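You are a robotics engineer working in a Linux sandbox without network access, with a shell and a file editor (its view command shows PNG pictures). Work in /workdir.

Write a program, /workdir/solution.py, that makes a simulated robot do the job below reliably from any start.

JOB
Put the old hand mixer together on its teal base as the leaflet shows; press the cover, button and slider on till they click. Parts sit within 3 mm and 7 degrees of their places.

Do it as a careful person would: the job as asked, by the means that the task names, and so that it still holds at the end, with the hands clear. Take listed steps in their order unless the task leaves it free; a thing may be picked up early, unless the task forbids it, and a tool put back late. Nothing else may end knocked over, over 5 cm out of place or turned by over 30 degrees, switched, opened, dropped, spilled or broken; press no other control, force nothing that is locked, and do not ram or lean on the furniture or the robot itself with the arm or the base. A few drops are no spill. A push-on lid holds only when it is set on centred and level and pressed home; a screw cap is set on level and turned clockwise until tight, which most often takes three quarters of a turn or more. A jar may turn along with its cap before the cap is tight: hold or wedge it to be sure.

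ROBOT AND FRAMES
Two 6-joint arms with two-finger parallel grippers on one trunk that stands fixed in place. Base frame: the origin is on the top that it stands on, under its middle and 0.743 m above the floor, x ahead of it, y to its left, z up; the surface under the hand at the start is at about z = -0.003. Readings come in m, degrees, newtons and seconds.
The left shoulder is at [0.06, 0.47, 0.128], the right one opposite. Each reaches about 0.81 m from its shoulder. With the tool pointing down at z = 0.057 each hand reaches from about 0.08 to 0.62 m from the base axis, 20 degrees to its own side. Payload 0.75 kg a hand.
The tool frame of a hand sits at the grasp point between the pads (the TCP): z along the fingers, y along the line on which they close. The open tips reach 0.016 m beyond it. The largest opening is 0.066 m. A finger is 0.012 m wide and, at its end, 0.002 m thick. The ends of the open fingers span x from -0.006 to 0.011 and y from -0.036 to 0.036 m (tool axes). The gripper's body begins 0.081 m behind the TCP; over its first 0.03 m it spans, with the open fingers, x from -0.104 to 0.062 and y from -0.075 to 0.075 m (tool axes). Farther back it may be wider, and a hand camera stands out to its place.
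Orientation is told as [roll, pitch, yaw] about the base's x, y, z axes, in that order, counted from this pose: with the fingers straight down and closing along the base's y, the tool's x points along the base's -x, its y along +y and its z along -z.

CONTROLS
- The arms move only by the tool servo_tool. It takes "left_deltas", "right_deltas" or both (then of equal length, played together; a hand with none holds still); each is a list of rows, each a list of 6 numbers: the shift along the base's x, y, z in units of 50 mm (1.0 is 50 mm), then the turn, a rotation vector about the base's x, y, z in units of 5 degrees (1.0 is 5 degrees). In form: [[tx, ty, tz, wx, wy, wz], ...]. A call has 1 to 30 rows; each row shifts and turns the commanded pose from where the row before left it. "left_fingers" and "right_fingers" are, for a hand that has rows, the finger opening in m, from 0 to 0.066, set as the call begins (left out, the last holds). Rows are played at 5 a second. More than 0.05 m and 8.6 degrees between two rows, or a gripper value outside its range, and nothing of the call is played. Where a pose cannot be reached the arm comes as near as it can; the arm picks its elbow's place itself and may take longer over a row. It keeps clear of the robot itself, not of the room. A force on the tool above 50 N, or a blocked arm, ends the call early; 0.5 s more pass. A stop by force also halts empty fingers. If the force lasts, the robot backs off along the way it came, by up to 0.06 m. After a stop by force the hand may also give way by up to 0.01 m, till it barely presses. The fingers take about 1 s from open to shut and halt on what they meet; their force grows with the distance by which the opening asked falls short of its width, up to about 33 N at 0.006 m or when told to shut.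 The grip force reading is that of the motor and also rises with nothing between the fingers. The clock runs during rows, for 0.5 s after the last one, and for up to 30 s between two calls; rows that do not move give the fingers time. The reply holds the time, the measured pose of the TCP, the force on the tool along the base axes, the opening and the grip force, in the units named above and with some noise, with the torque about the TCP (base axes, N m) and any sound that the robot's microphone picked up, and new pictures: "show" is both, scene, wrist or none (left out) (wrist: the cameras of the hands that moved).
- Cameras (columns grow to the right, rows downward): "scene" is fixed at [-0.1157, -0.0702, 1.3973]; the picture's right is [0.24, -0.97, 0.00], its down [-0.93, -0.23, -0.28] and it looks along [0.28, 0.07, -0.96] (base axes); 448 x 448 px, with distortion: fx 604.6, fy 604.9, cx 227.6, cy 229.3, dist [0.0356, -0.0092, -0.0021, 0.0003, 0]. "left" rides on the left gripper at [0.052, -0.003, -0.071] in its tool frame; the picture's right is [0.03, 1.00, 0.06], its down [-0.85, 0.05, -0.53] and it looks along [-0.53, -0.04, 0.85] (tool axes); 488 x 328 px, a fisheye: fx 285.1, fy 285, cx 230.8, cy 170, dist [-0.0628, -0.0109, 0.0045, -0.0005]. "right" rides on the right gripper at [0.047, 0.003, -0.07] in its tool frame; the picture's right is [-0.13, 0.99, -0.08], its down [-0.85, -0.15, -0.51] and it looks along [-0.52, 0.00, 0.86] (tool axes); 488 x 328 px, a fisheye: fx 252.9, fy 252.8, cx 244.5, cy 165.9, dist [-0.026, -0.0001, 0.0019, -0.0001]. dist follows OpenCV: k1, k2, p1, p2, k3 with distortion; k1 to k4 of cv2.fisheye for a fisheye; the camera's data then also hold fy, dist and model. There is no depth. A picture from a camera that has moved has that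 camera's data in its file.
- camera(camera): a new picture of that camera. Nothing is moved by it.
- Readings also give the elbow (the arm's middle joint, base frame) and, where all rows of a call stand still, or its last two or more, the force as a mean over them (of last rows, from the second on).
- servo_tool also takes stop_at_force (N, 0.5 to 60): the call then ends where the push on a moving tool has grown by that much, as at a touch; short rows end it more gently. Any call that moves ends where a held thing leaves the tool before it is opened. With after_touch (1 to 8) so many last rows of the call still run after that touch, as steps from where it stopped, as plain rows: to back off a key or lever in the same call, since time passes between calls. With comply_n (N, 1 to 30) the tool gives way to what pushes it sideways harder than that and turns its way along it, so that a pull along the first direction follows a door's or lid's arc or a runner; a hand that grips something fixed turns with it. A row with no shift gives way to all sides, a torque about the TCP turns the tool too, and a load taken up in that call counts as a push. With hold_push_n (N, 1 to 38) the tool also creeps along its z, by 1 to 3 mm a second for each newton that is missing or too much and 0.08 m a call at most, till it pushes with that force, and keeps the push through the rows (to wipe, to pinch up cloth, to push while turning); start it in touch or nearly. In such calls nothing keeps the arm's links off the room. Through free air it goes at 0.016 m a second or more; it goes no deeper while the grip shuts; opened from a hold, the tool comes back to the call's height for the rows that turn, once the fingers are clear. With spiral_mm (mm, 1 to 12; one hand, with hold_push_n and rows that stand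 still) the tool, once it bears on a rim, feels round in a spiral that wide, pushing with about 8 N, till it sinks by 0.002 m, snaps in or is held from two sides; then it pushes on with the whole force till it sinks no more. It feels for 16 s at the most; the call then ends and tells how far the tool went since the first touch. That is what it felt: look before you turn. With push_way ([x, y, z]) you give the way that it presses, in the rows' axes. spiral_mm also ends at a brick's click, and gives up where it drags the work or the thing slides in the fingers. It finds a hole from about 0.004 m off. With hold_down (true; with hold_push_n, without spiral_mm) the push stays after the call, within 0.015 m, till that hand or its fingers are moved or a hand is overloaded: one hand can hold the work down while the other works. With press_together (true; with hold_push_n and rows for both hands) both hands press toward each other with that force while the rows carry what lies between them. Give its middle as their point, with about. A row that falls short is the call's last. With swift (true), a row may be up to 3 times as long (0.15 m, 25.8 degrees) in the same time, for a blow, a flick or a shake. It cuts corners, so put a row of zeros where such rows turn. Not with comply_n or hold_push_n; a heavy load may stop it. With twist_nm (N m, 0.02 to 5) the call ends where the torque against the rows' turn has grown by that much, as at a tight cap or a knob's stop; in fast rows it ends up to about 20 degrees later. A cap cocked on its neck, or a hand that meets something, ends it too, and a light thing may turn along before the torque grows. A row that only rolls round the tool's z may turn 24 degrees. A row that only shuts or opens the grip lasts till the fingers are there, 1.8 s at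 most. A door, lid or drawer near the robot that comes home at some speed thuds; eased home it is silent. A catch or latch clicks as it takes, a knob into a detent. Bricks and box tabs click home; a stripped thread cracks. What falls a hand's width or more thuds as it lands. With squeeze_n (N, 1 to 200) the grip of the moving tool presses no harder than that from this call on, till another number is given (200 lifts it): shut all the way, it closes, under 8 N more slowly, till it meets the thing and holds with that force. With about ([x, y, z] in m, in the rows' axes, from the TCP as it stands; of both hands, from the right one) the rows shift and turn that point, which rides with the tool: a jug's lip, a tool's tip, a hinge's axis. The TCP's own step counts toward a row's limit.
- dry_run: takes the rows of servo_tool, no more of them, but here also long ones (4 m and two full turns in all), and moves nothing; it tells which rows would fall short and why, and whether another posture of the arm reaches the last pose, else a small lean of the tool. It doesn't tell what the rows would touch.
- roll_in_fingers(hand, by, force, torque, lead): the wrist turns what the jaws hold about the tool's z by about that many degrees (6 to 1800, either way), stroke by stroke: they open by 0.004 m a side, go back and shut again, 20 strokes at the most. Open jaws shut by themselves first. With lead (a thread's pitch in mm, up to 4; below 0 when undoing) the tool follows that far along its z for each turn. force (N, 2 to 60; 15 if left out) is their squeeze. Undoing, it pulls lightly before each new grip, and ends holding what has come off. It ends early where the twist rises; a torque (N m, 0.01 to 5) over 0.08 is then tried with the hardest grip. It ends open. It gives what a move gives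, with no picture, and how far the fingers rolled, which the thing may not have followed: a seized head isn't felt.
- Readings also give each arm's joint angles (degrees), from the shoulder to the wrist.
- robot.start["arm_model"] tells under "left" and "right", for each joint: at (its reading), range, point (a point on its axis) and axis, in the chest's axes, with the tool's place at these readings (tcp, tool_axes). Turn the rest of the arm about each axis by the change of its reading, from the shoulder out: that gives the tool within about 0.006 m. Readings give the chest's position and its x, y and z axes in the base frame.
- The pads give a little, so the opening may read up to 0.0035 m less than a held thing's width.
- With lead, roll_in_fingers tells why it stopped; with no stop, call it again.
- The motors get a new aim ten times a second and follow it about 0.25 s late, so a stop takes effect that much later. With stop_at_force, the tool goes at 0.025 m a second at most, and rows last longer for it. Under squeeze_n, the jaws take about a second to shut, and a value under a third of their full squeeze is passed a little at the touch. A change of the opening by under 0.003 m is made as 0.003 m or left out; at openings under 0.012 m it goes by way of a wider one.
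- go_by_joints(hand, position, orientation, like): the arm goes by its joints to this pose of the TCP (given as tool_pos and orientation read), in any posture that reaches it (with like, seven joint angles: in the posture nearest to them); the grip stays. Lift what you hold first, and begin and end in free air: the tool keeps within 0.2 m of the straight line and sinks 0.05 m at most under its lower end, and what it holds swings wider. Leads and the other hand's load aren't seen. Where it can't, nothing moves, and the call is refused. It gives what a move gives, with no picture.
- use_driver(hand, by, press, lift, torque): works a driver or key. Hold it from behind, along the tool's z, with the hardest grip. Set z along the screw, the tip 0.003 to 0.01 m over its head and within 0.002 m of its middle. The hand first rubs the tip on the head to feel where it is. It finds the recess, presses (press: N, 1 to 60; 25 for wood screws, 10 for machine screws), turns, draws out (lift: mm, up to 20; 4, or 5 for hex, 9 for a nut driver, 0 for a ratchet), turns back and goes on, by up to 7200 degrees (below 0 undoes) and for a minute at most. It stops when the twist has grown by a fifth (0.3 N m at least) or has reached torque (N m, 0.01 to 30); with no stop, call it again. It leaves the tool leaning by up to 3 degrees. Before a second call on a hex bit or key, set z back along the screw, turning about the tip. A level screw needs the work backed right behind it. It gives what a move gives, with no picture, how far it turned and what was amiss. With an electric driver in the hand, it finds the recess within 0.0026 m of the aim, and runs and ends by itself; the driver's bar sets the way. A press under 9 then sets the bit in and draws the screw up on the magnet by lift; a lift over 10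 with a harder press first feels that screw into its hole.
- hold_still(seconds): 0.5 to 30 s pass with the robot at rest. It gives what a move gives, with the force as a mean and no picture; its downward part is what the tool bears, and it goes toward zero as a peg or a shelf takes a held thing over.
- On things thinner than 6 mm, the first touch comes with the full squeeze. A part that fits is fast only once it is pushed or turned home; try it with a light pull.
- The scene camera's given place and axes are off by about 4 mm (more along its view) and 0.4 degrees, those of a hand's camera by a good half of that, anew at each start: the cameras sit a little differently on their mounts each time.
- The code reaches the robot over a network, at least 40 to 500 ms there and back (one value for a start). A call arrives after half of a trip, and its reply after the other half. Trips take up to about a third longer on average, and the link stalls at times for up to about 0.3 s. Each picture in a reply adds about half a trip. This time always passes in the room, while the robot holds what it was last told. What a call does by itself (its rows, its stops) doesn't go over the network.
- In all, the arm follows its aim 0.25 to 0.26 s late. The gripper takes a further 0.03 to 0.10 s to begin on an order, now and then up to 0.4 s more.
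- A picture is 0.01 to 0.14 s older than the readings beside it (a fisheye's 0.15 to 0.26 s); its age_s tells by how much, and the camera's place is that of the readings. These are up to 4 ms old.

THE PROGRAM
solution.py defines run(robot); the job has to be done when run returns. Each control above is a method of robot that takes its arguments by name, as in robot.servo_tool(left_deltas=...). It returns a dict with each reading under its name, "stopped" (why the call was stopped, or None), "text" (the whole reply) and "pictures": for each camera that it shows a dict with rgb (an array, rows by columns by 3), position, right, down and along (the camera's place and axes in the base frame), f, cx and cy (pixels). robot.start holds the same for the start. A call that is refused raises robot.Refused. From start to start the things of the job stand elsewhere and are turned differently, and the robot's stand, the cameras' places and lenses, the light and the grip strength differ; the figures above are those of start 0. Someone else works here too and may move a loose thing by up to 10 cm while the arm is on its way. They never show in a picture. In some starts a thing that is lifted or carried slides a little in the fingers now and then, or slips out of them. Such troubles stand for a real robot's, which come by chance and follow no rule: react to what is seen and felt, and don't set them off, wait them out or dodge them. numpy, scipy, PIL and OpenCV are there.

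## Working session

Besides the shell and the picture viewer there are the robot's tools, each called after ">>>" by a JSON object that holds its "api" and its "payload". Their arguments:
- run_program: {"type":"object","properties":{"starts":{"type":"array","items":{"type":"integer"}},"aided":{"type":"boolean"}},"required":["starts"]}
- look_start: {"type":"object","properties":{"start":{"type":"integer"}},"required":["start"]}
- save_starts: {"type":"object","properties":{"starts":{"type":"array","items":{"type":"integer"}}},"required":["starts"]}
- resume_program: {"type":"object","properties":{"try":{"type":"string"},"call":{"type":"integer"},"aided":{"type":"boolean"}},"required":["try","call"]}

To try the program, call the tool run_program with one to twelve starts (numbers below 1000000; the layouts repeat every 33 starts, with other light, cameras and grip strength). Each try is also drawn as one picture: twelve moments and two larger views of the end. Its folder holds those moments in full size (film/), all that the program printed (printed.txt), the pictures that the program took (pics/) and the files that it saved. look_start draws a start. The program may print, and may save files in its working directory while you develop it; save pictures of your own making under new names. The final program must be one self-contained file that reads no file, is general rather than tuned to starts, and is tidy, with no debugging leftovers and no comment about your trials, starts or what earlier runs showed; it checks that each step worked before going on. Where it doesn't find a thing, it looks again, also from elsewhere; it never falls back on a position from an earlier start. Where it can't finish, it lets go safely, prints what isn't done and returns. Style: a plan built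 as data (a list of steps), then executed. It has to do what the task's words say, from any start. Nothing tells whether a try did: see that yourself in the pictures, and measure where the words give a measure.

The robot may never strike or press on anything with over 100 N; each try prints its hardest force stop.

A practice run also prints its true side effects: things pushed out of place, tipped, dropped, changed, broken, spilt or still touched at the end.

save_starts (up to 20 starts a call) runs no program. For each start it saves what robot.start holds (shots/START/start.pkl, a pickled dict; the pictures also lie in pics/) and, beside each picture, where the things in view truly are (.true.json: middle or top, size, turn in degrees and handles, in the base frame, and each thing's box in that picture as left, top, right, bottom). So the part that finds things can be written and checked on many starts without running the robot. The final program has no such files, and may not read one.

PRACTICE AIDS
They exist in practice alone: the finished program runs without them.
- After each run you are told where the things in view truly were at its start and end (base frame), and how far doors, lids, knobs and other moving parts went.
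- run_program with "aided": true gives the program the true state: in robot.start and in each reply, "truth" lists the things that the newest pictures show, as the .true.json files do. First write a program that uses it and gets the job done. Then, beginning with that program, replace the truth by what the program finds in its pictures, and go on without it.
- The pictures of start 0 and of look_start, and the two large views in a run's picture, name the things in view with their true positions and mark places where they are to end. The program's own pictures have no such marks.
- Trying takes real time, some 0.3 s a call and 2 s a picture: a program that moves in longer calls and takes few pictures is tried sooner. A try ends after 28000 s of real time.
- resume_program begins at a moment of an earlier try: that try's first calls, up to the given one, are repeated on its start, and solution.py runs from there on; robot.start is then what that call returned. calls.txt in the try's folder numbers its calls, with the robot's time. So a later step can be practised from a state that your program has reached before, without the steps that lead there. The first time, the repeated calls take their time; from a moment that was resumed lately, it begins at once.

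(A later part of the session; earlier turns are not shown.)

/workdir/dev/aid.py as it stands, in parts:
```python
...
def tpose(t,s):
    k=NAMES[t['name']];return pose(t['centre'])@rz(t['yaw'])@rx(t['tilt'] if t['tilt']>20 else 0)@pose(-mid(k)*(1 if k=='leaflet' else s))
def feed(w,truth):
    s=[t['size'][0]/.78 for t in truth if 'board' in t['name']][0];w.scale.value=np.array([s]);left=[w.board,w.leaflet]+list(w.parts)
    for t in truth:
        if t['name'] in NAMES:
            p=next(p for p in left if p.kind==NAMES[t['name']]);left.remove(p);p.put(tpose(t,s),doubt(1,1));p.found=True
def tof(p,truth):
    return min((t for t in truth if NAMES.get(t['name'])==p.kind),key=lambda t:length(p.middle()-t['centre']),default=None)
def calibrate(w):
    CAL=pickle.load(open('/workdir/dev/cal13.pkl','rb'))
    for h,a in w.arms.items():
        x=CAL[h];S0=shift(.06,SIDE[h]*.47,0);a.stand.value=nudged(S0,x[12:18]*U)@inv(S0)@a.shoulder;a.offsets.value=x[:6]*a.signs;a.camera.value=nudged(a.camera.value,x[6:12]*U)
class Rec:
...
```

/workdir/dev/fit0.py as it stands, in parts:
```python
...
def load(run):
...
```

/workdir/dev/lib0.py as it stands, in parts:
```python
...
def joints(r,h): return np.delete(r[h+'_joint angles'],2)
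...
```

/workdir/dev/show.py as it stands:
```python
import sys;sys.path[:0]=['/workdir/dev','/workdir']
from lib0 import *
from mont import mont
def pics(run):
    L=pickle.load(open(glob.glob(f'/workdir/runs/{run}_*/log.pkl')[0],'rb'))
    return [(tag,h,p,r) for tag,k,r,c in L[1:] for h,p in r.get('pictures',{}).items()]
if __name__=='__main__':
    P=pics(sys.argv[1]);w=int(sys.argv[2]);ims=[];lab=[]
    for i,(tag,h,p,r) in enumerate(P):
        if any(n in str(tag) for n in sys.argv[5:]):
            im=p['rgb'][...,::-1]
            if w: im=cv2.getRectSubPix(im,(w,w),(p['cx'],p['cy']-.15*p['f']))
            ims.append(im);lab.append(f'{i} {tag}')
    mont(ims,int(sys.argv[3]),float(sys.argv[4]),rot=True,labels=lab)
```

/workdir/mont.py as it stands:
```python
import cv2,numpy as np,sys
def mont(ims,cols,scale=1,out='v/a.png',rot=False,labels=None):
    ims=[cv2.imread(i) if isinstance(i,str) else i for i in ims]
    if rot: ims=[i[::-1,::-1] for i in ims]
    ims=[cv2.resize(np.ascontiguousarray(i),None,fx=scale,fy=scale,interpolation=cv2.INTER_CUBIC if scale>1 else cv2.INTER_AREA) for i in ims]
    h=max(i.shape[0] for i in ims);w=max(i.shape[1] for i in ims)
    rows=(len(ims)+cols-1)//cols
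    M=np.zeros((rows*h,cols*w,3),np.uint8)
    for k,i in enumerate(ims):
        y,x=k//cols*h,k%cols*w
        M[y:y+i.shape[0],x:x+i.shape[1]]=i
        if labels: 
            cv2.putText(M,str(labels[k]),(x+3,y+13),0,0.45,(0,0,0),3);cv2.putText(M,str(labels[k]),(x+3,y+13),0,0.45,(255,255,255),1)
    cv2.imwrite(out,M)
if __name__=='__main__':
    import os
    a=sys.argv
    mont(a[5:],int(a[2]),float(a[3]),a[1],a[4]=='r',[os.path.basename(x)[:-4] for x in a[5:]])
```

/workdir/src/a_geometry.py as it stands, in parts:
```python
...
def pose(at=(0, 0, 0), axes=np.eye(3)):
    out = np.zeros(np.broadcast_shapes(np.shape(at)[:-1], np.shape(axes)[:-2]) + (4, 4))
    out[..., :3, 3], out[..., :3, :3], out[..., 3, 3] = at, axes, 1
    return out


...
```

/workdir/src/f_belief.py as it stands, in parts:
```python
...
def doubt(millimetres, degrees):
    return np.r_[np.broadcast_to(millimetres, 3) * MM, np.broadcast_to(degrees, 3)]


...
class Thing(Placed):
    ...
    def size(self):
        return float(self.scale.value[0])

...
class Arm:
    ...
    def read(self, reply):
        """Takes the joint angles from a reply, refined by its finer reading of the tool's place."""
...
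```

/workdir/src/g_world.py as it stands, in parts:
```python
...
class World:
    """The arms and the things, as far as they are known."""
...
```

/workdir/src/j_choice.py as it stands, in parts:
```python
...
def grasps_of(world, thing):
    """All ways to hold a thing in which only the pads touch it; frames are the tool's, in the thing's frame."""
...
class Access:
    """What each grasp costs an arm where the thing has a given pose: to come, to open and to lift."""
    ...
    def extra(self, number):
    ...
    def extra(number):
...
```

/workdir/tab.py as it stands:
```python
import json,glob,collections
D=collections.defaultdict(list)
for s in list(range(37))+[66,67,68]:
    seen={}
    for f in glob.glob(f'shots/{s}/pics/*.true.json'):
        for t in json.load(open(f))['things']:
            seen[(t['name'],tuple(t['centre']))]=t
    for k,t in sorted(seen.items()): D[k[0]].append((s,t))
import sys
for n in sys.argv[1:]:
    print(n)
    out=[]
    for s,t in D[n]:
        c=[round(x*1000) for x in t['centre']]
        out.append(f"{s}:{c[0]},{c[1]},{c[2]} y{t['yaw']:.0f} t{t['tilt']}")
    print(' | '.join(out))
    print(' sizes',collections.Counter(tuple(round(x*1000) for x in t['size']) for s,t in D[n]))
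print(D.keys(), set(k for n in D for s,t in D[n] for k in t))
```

>>> {"api": "run_program", "payload": {"starts": [13], "aided": true}}

```text
start 13: the program ran to its end; ended at 483 s after 256 calls; force stops 0; side effects: the hand isn't clear of oldmixer cover; picture: runs/014_start13/film.png
truly, at the start (base frame, m): mixer base middle [0.258, -0.062, 0.032], turned 146.0 degrees; mixer motor middle [0.379, 0.156, 0.035], turned -55.0 degrees; capacitor middle [0.228, 0.353, 0.035], turned -60.0 degrees; switch block middle [0.308, 0.328, 0.061], turned -152.0 degrees; gear spindle middle [0.229, 0.177, 0.024], turned 89.0 degrees; gear spindle middle [0.226, 0.242, 0.024], turned -82.0 degrees; gear bridge middle [0.169, -0.272, 0.033], turned -144.0 degrees; eject spring middle [0.241, -0.258, 0.024], turned 75.0 degrees; eject plunger middle [0.334, -0.363, 0.036], turned -83.0 degrees; mixer cover middle [0.375, -0.229, 0.069], turned 80.0 degrees; eject button middle [0.453, -0.267, 0.025], turned 122.0 degrees; speed slider middle [0.347, 0.316, 0.024], turned 124.0 degrees; pine work board middle [0.304, -0.023, 0.008], turned -87.0 degrees; mixer leaflet middle [0.596, -0.036, 0.132], turned -90.0 degrees
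truly, at the end (base frame, m): mixer base middle [0.257, -0.057, 0.032], turned 146.0 degrees; switch block middle [0.267, -0.088, 0.065], turned 146.0 degrees; eject plunger middle [0.306, -0.091, 0.093], turned 70.0 degrees; mixer cover middle [0.258, -0.057, 0.096], turned 146.0 degrees; eject button middle [0.453, -0.267, 0.025], turned 122.0 degrees; speed slider middle [0.347, 0.316, 0.024], turned 124.0 degrees; pine work board middle [0.304, -0.023, 0.008], turned -87.0 degrees; mixer leaflet middle [0.596, -0.036, 0.132], turned -90.0 degrees
, -0.058, 0.032] 146.0
 down [ 0.4 -0.4  1. ] [-60.    0.8  35.7] (0.0, 0) [0.256, -0.058, 0.032] 146.0 [0.0, -1.0, 2.1]
 end [-60.    0.8  35.7] (0.0, 0) [0.256, -0.058, 0.032] 146.0
== spring right 1.32 (0.012916666666666668, 0.0, 0, 60, 0) 345 cpu 1.2
open 0.0122 33.0 moved in hand [-0.5  0.6  0.4] 0
view [-84.9  38.   64.4  45.   69.6 -83.6] 0.152 20 cpu 0.5
hover [-60.3  -0.6  70.9] (-74.0, 0) [0.256, -0.058, 0.032] 146.0
 try [-0.9 -0.6 -0.3] [-60.    0.8  62.8] (-74.0, 0) [0.256, -0.058, 0.032] 146.0
 down [-0.  -0.   1.3] [-60.    0.8  43.7] (-74.0, 0) [0.256, -0.058, 0.032] 146.0 [0.4, -0.1, 4.7]
 end [-59.5  -0.   43.7] (-74.0, 0) [0.256, -0.058, 0.032] 146.0
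== plunger right 0.86 (0.017387820512820513, 0.0, 0, 195, 0) 120 cpu 1.0
open 0.0163 33.2 moved in hand [1.3 0.9 0.1] 0
view [-48.7  35.5  75.5 -59.1  54.6  88.7] 0.14 13 cpu 0.1
hover [-60.    0.8  69. ] (-76.0, 0) [0.256, -0.058, 0.032] 146.0
 try [-0.5 -0.8 -0.5] [-60.    0.8  62.9] (-76.0, 0) [0.256, -0.058, 0.032] 146.0
 down [-0.5 -0.7  1.7] [-60.    0.8  56.9] (-76.0, 0) [0.256, -0.058, 0.032] 146.0 [0.0, -0.1, 5.7]
 end [-60.    0.8  57.9] (-76.0, 0) [0.256, -0.058, 0.032] 146.0
== cover right 0.11 (0.01887820512820513, 0.0, 0, 90, 0) 90 cpu 0.2
open 0.0179 32.9 moved in hand [-0.1  2.3 -5.3] 4
view [ -54.4   22.6  123.4 -136.7   54.6  -78.8] 0.16 28 cpu 0.1
hover [-0.   0.  49.8] (0.0, 3) [0.256, -0.058, 0.032] 146.0
 try [ 0.2  0.  -1.4] [-0.   0.  40.7] (0.0, 3) [0.256, -0.058, 0.032] 146.0
 down [-1.   0.3  1.5] [-0.6  0.8 27.6] (0.0, 0) [0.257, -0.058, 0.032] 146.0 [-0.2, 1.1, 6.2]
 push 4 [-1.   0.8  1.1] [-0.   0.  27.6] (0.0, 0) [0.257, -0.058, 0.032] 146.0 [-0.9, 0.8, 13.6]
 push 8 [-1.5  0.7  1.3] [ 0.  -0.  27.6] (0.0, 0) [0.257, -0.058, 0.032] 146.0 [-0.9, 1.2, 15.3]
 push 12 [-1.4  0.9  1.2] [ 0.  -0.  27.6] (0.0, 0) [0.257, -0.058, 0.032] 146.0 [0.0, -0.6, 17.2]
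 push 16 [-1.2  1.2  1.1] [ 0.6 -0.8 27.6] (0.0, 0) [0.257, -0.058, 0.032] 146.0 [-2.1, -3.3, 19.5]
 push 20 [-0.7  1.5  0.9] [-0.8 -0.6 27.6] (0.0, 0) [0.257, -0.057, 0.032] 146.0 [-1.5, -1.8, 22.5]
 end [-0.8 -0.6 27.6] (0.0, 0) [0.257, -0.057, 0.032] 146.0
Traceback (most recent call last):
  File "solution.py", line 8, in run
    try: go(r)
         ~~^^^
  File "solution.py", line 29, in go
    c,a,g,g2,turn=best;o=w.mate(a);print('==',kind,a.hand,round(c,2),g[1:],g2.bearing,'cpu',round(time.process_time()-t0,1))
    ^^^^^^^^^^^^^
ValueError: not enough values to unpack (expected 5, got 1)
cpu 18.306955705
```

```bash
cd /workdir && head -50 runs/014_start13/printed.txt | cut -c1-200
```

```text
== capacitor left 0.81 (0.015897435897435898, 0.0, 0, 330, -10) 180 cpu 0.4
open 0.0145 33.4 moved in hand [ 0.2  0.3 -0.4] 1
view [ 83.5  13.9 128.8 -94.   49.4 -42.3] 0.143 50 cpu 0.9
hover [-26.4 -20.2  21.7] (-150.0, 1) [0.258, -0.062, 0.032] 146.0
 try [-0.4  0.2  0.3] [-24.4 -21.3  13.6] (-151.0, 1) [0.258, -0.062, 0.032] 146.0
 down [-0.4  0.5  2.2] [-25.8 -21.1   5.6] (-150.0, 1) [0.258, -0.062, 0.032] 146.0 [-0.1, -0.3, 1.3]
 end [-25.8 -21.1   4.5] (-150.0, 0) [0.258, -0.062, 0.032] 146.0
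== switch left 0.97 (0.019871794871794874, 0, 0, 180, -20) 180 cpu 0.1
open 0.0186 32.7 moved in hand [-0.1  0.3 -0.5] 0
view [ 72.7  -0.9 136.9 -85.4  24.7  69.8] 0.135 28 cpu 1.1
hover [-25.8  20.2  25.8] (0.0, 1) [0.258, -0.062, 0.032] 146.0
 try [-0.1  0.5 -1. ] [-26.4  21.1  17.8] (0.0, 1) [0.258, -0.062, 0.032] 146.0
 down [ 0.3 -0.5  1.9] [-26.4  21.1   4.7] (0.0, 1) [0.258, -0.062, 0.032] 146.0 [0.4, -0.1, 4.2]
 end [-25.8  20.2   4.7] (0.0, 0) [0.258, -0.062, 0.032] 146.0
== gear left 2.88 (0.013910256410256411, 0.0, 0, 255, 20) 90 cpu 0.9
open 0.0122 32.8 moved in hand [0.9 0.2 0.5] 0
view [ 39.2  42.9  57.8  26.5 104.  -86.4] 0.166 35 cpu 0.4
hover [-59.   17.3  19.7] (-165.0, 1) [0.258, -0.062, 0.032] 146.0
 try [0.2 0.8 2.1] [-60.4  17.5  15.6] (-165.0, 0) [0.258, -0.061, 0.032] 146.0
 try [-0.2 -0.2  2.2] [-60.4  17.5  16.6] (-165.0, 1) [0.257, -0.061, 0.032] 146.0
 try [0.4 0.6 0.1] [-60.4  17.5  13.6] (-165.0, 0) [0.257, -0.06, 0.032] 146.0
 down [0.1 0.3 1.3] [-60.4  17.5   4.6] (-164.0, 0) [0.257, -0.06, 0.032] 146.0 [1.3, -2.1, 3.0]
 end [-60.4  17.5   4.6] (-164.0, 0) [0.257, -0.06, 0.032] 146.0
== gear left 1.19 (0.013910256410256411, 0.0, 0, 120, 20) 0 cpu 0.9
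open 0.0124 32.3 moved in hand [ 0.4 -0.2 -0.4] 0
view [ 49.9   0.9 121.7  13.7  35.3 -25.2] 0.177 33 cpu 0.1
hover [-60.8 -17.9  19.7] (-120.0, 1) [0.257, -0.06, 0.032] 146.0
 try [-0.1 -0.1  5.6] [-59.9 -17.4  19.7] (-120.0, 0) [0.257, -0.06, 0.032] 146.0
 try [-0.3 -0.2  1.3] [-59.9 -17.4  15.6] (-120.0, 0) [0.257, -0.06, 0.032] 146.0
 down [-0.2  0.2  2. ] [-59.9 -17.4   4.6] (-120.0, 1) [0.257, -0.06, 0.032] 146.0 [-3.8, 7.3, 1.0]
 end [-59.4 -18.2   4.6] (-120.0, 0) [0.257, -0.06, 0.032] 146.0
== motor left 0.57 (0.043717948717948714, 0.0, 0, 90, 0) 90 cpu 0.1
open 0.0432 33.0 moved in hand [0.  0.4 0.1] 1
view [ 89.6   3.9 135.1 -93.4  34.8 162.4] 0.173 19 cpu 0.5
hover [22.6 -1.4 17.1] (0.0, 1) [0.257, -0.06, 0.032] 146.0
 try [0.2 0.3 2.2] [22.  -0.6 14.1] (0.0, 1) [0.257, -0.06, 0.032] 146.0
 try [-0.4  0.9 -1.2] [22.3  0.8 11.1] (0.0, 1) [0.257, -0.059, 0.032] 146.0
 down [-0.8  0.5  2.2] [21.5  0.3  5.1] (0.0, 1) [0.256, -0.058, 0.032] 146.0 [-1.1, 1.8, 2.2]
 end [21.5  0.3  4. ] (0.0, 0) [0.256, -0.058, 0.032] 146.0
== bridge right 1.99 (0.006955128205128206, 1.5, 2, 0, 10) 0 cpu 0.6
MOVED
open 0.0055 33.0 moved in hand [-0.6 -0.4 -0.3] 0
view [-84.9  39.2  66.3  45.8  67.4 -86. ] 0.153 21 cpu 1.2
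hover [-60.3  -0.6  49.8] (0.0, 0) [0.256, -0.058, 0.032] 146.0
 try [ 0.2 -0.3  0.2] [-60.9   0.2  41.8] (0.0, 0) [0.256, -0.058, 0.032] 146.0
 down [ 0.4 -0.4  1. ] [-60.    0.8  35.7] (0.0, 0) [0.256, -0.058, 0.032] 146.0 [0.0, -1.0, 2.1]
 end [-60.    0.8  35.7] (0.0, 0) [0.256, -0.058, 0.032] 146.0
== spring right 1.32 (0.012916666666666668, 0.0, 0, 60, 0) 345 cpu 1.2
open 0.0122 33.0 moved in hand [-0.5  0.6  0.4] 0
view [-84.9  38.   64.4  45.   69.6 -83.6] 0.152 20 cpu 0.5
```

View /workdir/runs/014_start13/film.png

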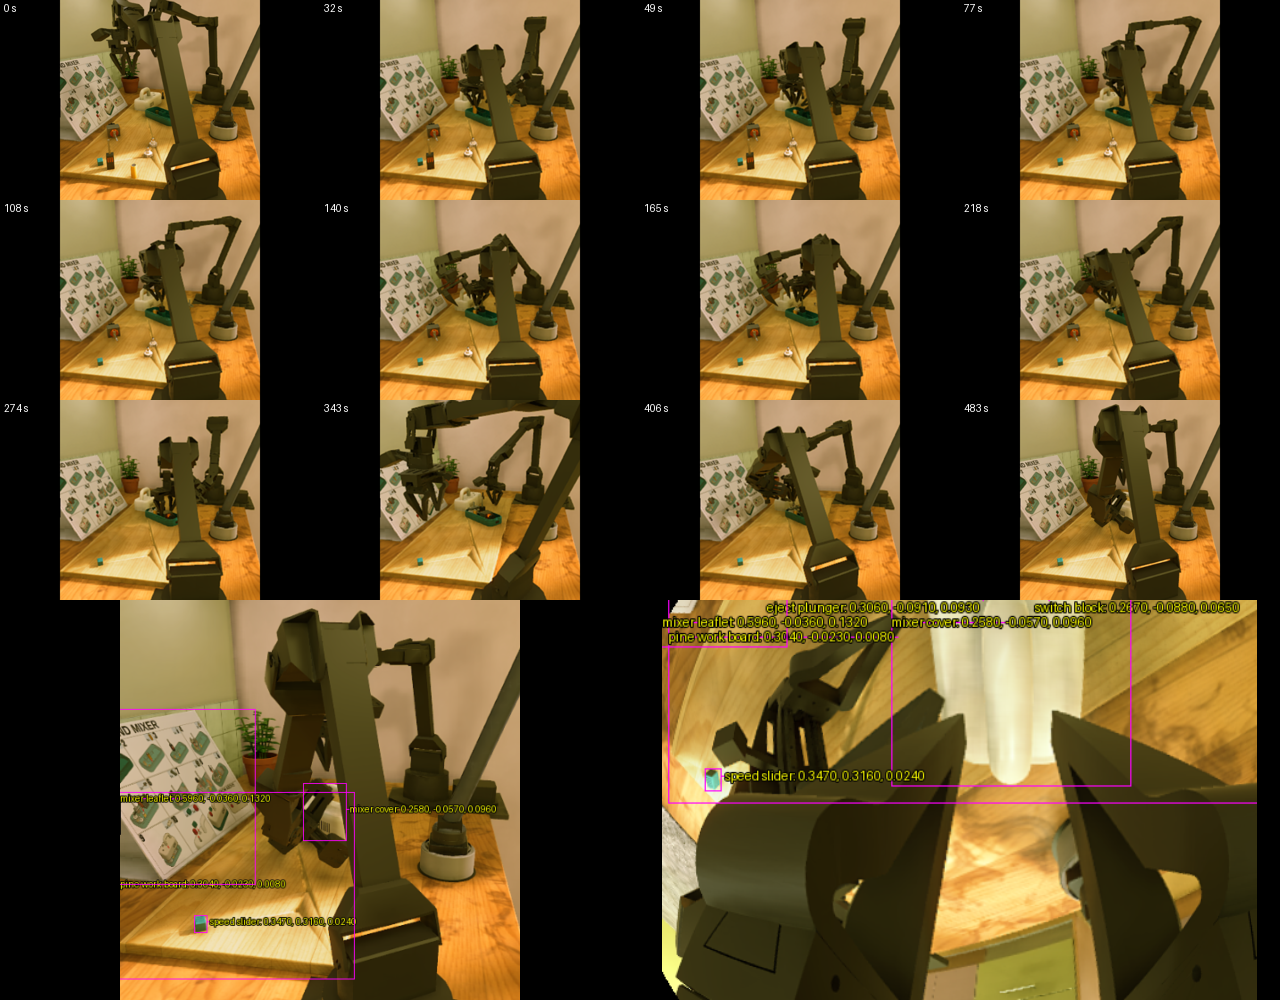

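```bash
cd /workdir && python3 - <<'E'
import sys;sys.path[:0]=['dev','.']
from show import *
P=pics('014');print(len(P))
ims=[];lab=[]
for i,(tag,h,p,r) in enumerate(P):
    if i%6 in(2,):
        ims.append(p['rgb'][...,::-1]);lab.append(f'{i} {tag} {h}')
mont(ims,3,0.9,labels=lab)
E
grep -c . runs/014_start13/calls.txt; grep -i -E "sound|click|thud" runs/014_start13/printed.txt | head
```

```text
54
256
```

View /workdir/v/a.png

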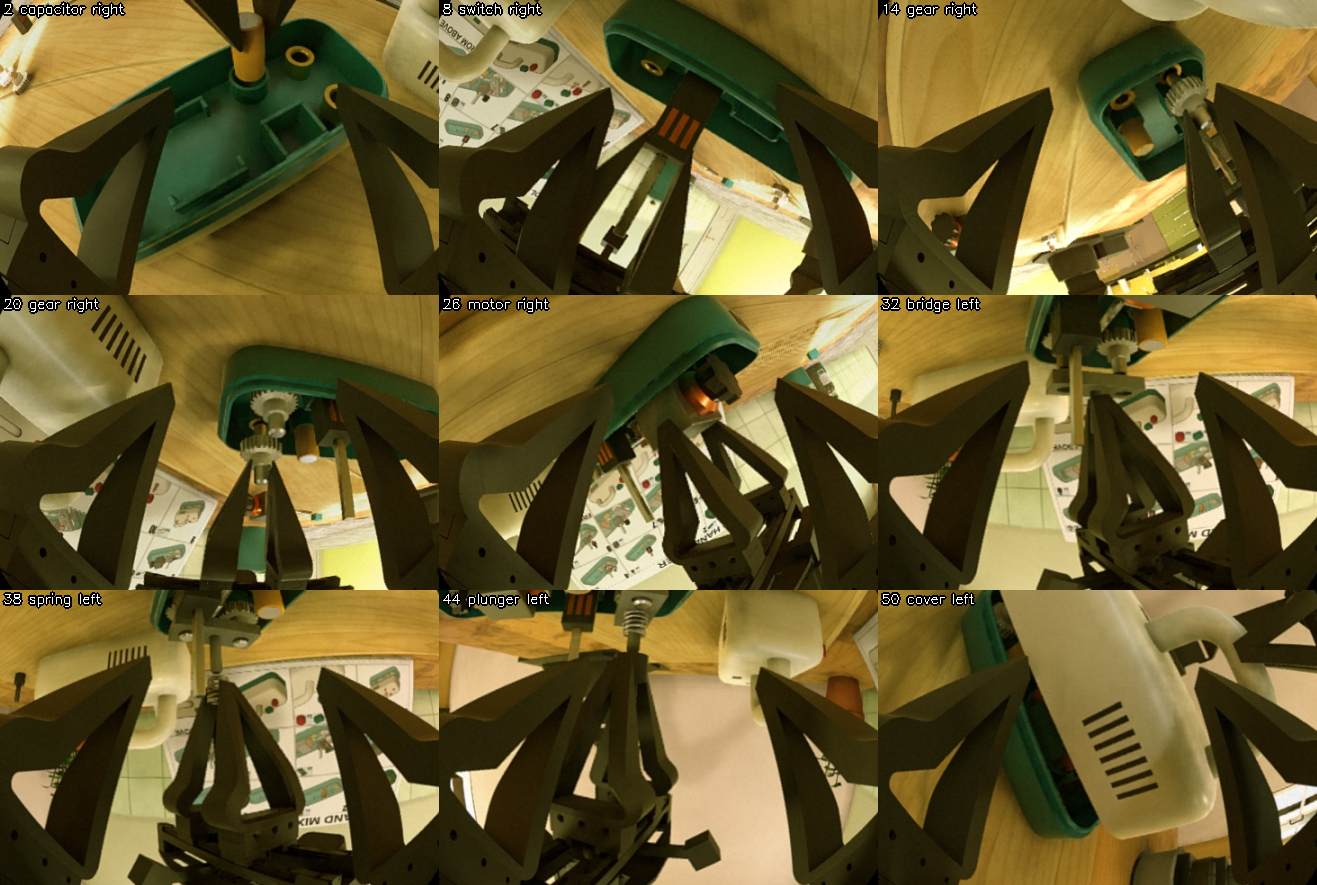

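```bash
cd /workdir && tail -14 runs/014_start13/calls.txt | cut -c1-150
cp solution.py dev/exp_asm.py
cat > solution.py <<'E'
import sys; sys.path.insert(0,'/workdir/dev')
from aid import *
def run(robot):
    r=Rec(robot)
    for f in (8,12,16,20,24,28,32,38):
        x=r.servo_tool(right_deltas=[[0]*6]*10,hold_push_n=f)
        print(f,x['t'],x['right_tool_pos'],x['right_orientation'],x['right_force'],x.get('right_mean force'),[(t['centre'],t['tilt']) for t in x['truth'] if t['name'] in('mixer cover','mixer base')])
        if 'click' in x['text']: break
    print(x['text']);print([t for t in x['truth'] if 'cover' in t['name']])
E
```

```text
243 460.8 s camera
244 461.2 s camera
245 463.2 s servo_tool
246 465.2 s servo_tool
247 467.3 s servo_tool
248 469.6 s servo_tool
249 472.0 s servo_tool
250 474.6 s servo_tool
251 477.5 s servo_tool
252 478.7 s servo_tool
253 480.2 s servo_tool
254 482.0 s servo_tool
255 482.3 s camera
256 482.8 s camera
```

>>> {"api": "resume_program", "payload": {"try": "014_start13", "call": 247, "aided": true}}

```text
start 13: the program ran to its end; ended at 490 s after 8 calls; force stops 0; side effects: oldmixer cover is still touched; picture: runs/015_start13/film.png
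truly, at the start (base frame, m): mixer base middle [0.258, -0.062, 0.032], turned 146.0 degrees; mixer motor middle [0.379, 0.156, 0.035], turned -55.0 degrees; capacitor middle [0.228, 0.353, 0.035], turned -60.0 degrees; switch block middle [0.308, 0.328, 0.061], turned -152.0 degrees; gear spindle middle [0.229, 0.177, 0.024], turned 89.0 degrees; gear spindle middle [0.226, 0.242, 0.024], turned -82.0 degrees; gear bridge middle [0.169, -0.272, 0.033], turned -144.0 degrees; eject spring middle [0.241, -0.258, 0.024], turned 75.0 degrees; eject plunger middle [0.334, -0.363, 0.036], turned -83.0 degrees; mixer cover middle [0.375, -0.229, 0.069], turned 80.0 degrees; eject button middle [0.453, -0.267, 0.025], turned 122.0 degrees; speed slider middle [0.347, 0.316, 0.024], turned 124.0 degrees; pine work board middle [0.304, -0.023, 0.008], turned -87.0 degrees; mixer leaflet middle [0.596, -0.036, 0.132], turned -90.0 degrees
truly, at the end (base frame, m): mixer base middle [0.259, -0.052, 0.032], turned 146.0 degrees; mixer motor middle [0.263, -0.055, 0.039], turned 146.0 degrees; capacitor middle [0.293, -0.05, 0.039], turned -4.0 degrees; switch block middle [0.269, -0.084, 0.065], turned 146.0 degrees; gear spindle middle [0.299, -0.1, 0.042], turned -18.0 degrees; gear spindle middle [0.318, -0.072, 0.042], turned 25.0 degrees; gear bridge middle [0.308, -0.086, 0.068], turned 146.0 degrees; eject spring middle [0.307, -0.086, 0.067], turned 72.0 degrees; eject plunger middle [0.308, -0.086, 0.093], turned 70.0 degrees; mixer cover middle [0.26, -0.052, 0.095], turned 146.0 degrees; eject button middle [0.453, -0.266, 0.025], turned 122.0 degrees; speed slider middle [0.347, 0.316, 0.024], turned 124.0 degrees; pine work board middle [0.304, -0.023, 0.008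], turned -87.0 degrees; mixer leaflet middle [0.596, -0.036, 0.132], turned -90.0 degrees
8 470.2 [0.2342, -0.0462, 0.151] [0.8, -2.2, 145.4] [-1.2, 0.0, 8.8] [-0.91, 0.38, 9.48] [([0.257, -0.058, 0.032], 0), ([0.257, -0.058, 0.096], 0)]
12 473.0 [0.2342, -0.0462, 0.151] [0.6, -2.3, 145.4] [-0.9, 0.3, 12.6] [-0.31, 0.97, 12.23] [([0.257, -0.058, 0.032], 0), ([0.257, -0.058, 0.096], 0)]
16 475.9 [0.2343, -0.046, 0.1508] [0.1, -2.4, 145.4] [-1.3, -1.0, 16.4] [-0.83, 0.45, 15.83] [([0.257, -0.058, 0.032], 0), ([0.257, -0.058, 0.096], 0)]
20 478.7 [0.2341, -0.0454, 0.1503] [-0.5, -2.5, 145.4] [-1.3, -1.3, 21.1] [-1.25, -1.35, 19.95] [([0.257, -0.058, 0.032], 0), ([0.257, -0.057, 0.096], 0)]
24 481.5 [0.2344, -0.0445, 0.1498] [-1.1, -2.7, 145.4] [-1.3, -1.2, 25.1] [-1.31, -1.65, 24.77] [([0.257, -0.057, 0.032], 0), ([0.258, -0.056, 0.096], 1)]
   #6 heard: snap
28 484.4 [0.2353, -0.0434, 0.1492] [-1.8, -2.8, 145.3] [-2.4, -2.2, 27.4] [-1.33, -2.29, 28.31] [([0.258, -0.055, 0.032], 0), ([0.258, -0.055, 0.095], 0)]
32 487.2 [0.2357, -0.0425, 0.149] [-2.3, -2.9, 145.3] [-1.8, -2.4, 33.8] [-1.73, -2.93, 32.82] [([0.259, -0.054, 0.032], 0), ([0.259, -0.054, 0.095], 0)]
38 490.0 [0.2361, -0.041, 0.149] [-3.1, -3.1, 145.3] [-1.7, -3.9, 39.7] [-1.97, -3.73, 38.53] [([0.259, -0.052, 0.032], 0), ([0.26, -0.052, 0.095], 0)]
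t: 490.0
left_tool_pos: [0.2604, -0.0004, 0.1013]
left_orientation: [78.7, 33.2, 175.0]
left_force: [0.5, -0.3, 0.4]
left_mean force: [0.33, 0.31, 1.38]
left_torque: [-0.04, -0.04, -0.06]
left_opening: 0.066
left_grasp_force: 0.0
left_joint angles: [54.4, 22.3, 0.0, 123.8, 136.4, 53.8, 79.2]
left_elbow: [0.158, 0.3329, 0.383]
right_tool_pos: [0.2361, -0.041, 0.149]
right_orientation: [-3.1, -3.1, 145.3]
right_force: [-1.7, -3.9, 39.7]
right_mean force: [-1.97, -3.73, 38.53]
right_torque: [-0.46, -0.11, -0.09]
right_opening: 0.0179
right_grasp_force: 32.7
right_joint angles: [66.6, 19.0, 0.0, 79.4, 2.4, 77.9, -79.1]
right_elbow: [0.1211, -0.3279, 0.392]
right joints allow a turn about the tool's z of: [250.0, -90.0]
chest position: [-0.0, 0.0002, 0.128]
chest axes: [[1.0, 0.0, 0.0003], [0.0, 1.0, 0.0], [-0.0003, 0.0, 1.0]]
[{'name': 'mixer cover', 'centre': [0.26, -0.052, 0.095], 'size': [0.179, 0.08, 0.104], 'yaw': 146.0, 'tilt': 0, 'foot_top_z': [0.043, 0.147]}]
```

```bash
cd /workdir
cat > dev/t13.py <<'E'
from aid import *
from j_choice import *
L=pickle.load(open('/workdir/runs/014_start13/log.pkl','rb'))
w=World(L[0][2]);feed(w,L[0][2]['truth']);calibrate(w);s=w.base.size()
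for x in L:
    r=x[2]
    if 'left_tool_pos' in r:
        for a in w.arms.values(): a.read(r)
    for p in w.parts:
        t=tof(p,r['truth'])
        if t: p.put(tpose(t,s),doubt(1,1))
p=[p for p in w.parts if p.kind=='slider'][0];G=grasps_of(w,p);print(len(G))
seat=w.base.pose()@pose(np.array((-26,21,82))*MM*s);a=w.arms['left']
A=Access(w,a,p,G,p.pose(),.012);B=Access(w,a,p,G,seat,.006)
for i,g in enumerate(G):
    if np.isfinite(B.floors[i]): print(g[3:],A.floors[i].round(1),B.floors[i].round(1),round(A.extra(i),1),round(B.extra(i),1),B.spaces[g.width].gap(B.joints[i],.01)/MM)
E
python3 dev/t13.py | head -50
```

```text
144
(0, 270, -90) inf 4.1 inf inf [-6.2 -6.  -8.5 -6.1]
(0, 270, -80) inf 3.2 inf inf [-6.4 -5.8 -6.6 -4.1]
(0, 270, -70) inf 2.4 inf inf [-6.2 -4.9 -4.1 -3.2]
(0, 270, -60) inf 1.8 2.5 inf [-5.7 -4.5 -3.1  4.5]
(0, 270, -50) inf 1.3 2.4 inf [-4.7 -4.  -2.2 10. ]
(0, 270, -40) 1.9 0.8 2.2 inf [-4.2 -2.7 -1.2 10. ]
(0, 270, -30) 0.8 0.5 1.9 inf [-3.5 -2.6  1.4 10. ]
(0, 270, -20) 0.4 0.3 1.5 inf [-2.6 -1.5  6.9 10. ]
(0, 90, 20) 0.4 0.3 1.5 inf [-3.8 -1.7  6.1 10. ]
(0, 90, 30) 0.9 0.5 1.9 inf [-4.  -3.1 -0.5 10. ]
(0, 90, 40) inf 0.8 2.2 inf [-4.1 -4.2 -1.3 10. ]
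(0, 90, 50) inf 1.3 2.4 inf [-5.  -4.5 -3.3  4.7]
(0, 90, 60) inf 1.8 inf inf [-5.2 -4.4 -3.1 -1.5]
(0, 90, 70) inf 2.4 inf inf [-5.4 -5.6 -3.4 -4.1]
(0, 90, 80) inf 3.2 inf inf [-8.9 -5.2 -9.2 -5.5]
(0, 90, 90) inf 4.0 inf inf [-17.1 -17.1 -15.8  -6.5]
(1, 180, -90) inf 4.1 inf inf [-3.9 -3.4 -0.2 -1.4]
(1, 180, -80) 3.8 3.2 inf inf [-4.1 -1.3  5.1 -0.5]
(1, 180, -70) 2.7 2.5 inf inf [-2.2 -1.6  3.7  3.1]
(1, 180, -60) 1.9 1.8 inf inf [-2.8 -1.6  2.6  5.8]
(1, 180, -50) 1.3 1.3 inf inf [-2.4 -1.7  3.2  8.4]
(1, 180, -40) 0.8 0.8 2.2 inf [-2.9 -2.   2.8 10. ]
(1, 180, -30) 0.5 0.5 1.9 inf [-2.7 -1.8  4.  10. ]
(1, 180, -20) 0.2 0.9 1.5 inf [-3.3 -1.7  6.3 10. ]
(1, 0, 20) 0.2 0.5 1.5 inf [-2.7 -2.4  6.1 10. ]
(1, 0, 30) 0.5 0.5 1.9 inf [-2.3 -2.2  4.5 10. ]
(1, 0, 40) 0.8 0.8 2.2 inf [-2.7 -1.9  3.5  8.2]
(1, 0, 50) 1.3 1.3 inf inf [-2.5 -1.7  2.7  5.7]
(1, 0, 60) 1.9 1.8 inf inf [-2.4 -1.7  3.2  3.1]
(1, 0, 70) 2.6 2.5 inf inf [-2.1 -1.8  4.2 -0.7]
(1, 0, 80) 3.8 3.2 inf inf [-8.9 -6.8 -1.9 -1.5]
(1, 0, 90) inf 4.1 inf inf [-17.8 -17.8 -17.8  -2.4]
```

```bash
cd /workdir && python3 - <<'E'
import sys;sys.path[:0]=['dev','.']
from show import *
P=pics('014')
ims=[];lab=[]
for i,(tag,h,p,r) in enumerate(P):
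    if i%6 in(3,):
        ims.append(p['rgb'][:220,84:404,::-1]);lab.append(f'{i} {tag} {h}')
mont(ims,3,1.3,labels=lab)
E
python3 tab.py "gear spindle" | awk '{print}' | grep -v " 0 *$" | cut -c1-120 | head -70
```

```text
gear spindle
0:124,273,9 y156 t116 | 0:253,272,21 y-153 t0 | 1:218,197,22 y-145 t0 | 1:249,392,18 y39 t0 | 2:187,238,17 y-108 t0 | 2:
 sizes Counter({(27, 27, 42): 16, (27, 27, 41): 16, (25, 25, 39): 14, (26, 26, 41): 14, (26, 26, 40): 12, (25, 25, 40): 
dict_keys(['capacitor', 'eject button', 'eject plunger', 'eject spring', 'gear bridge', 'gear spindle', 'mixer base', 'm
```

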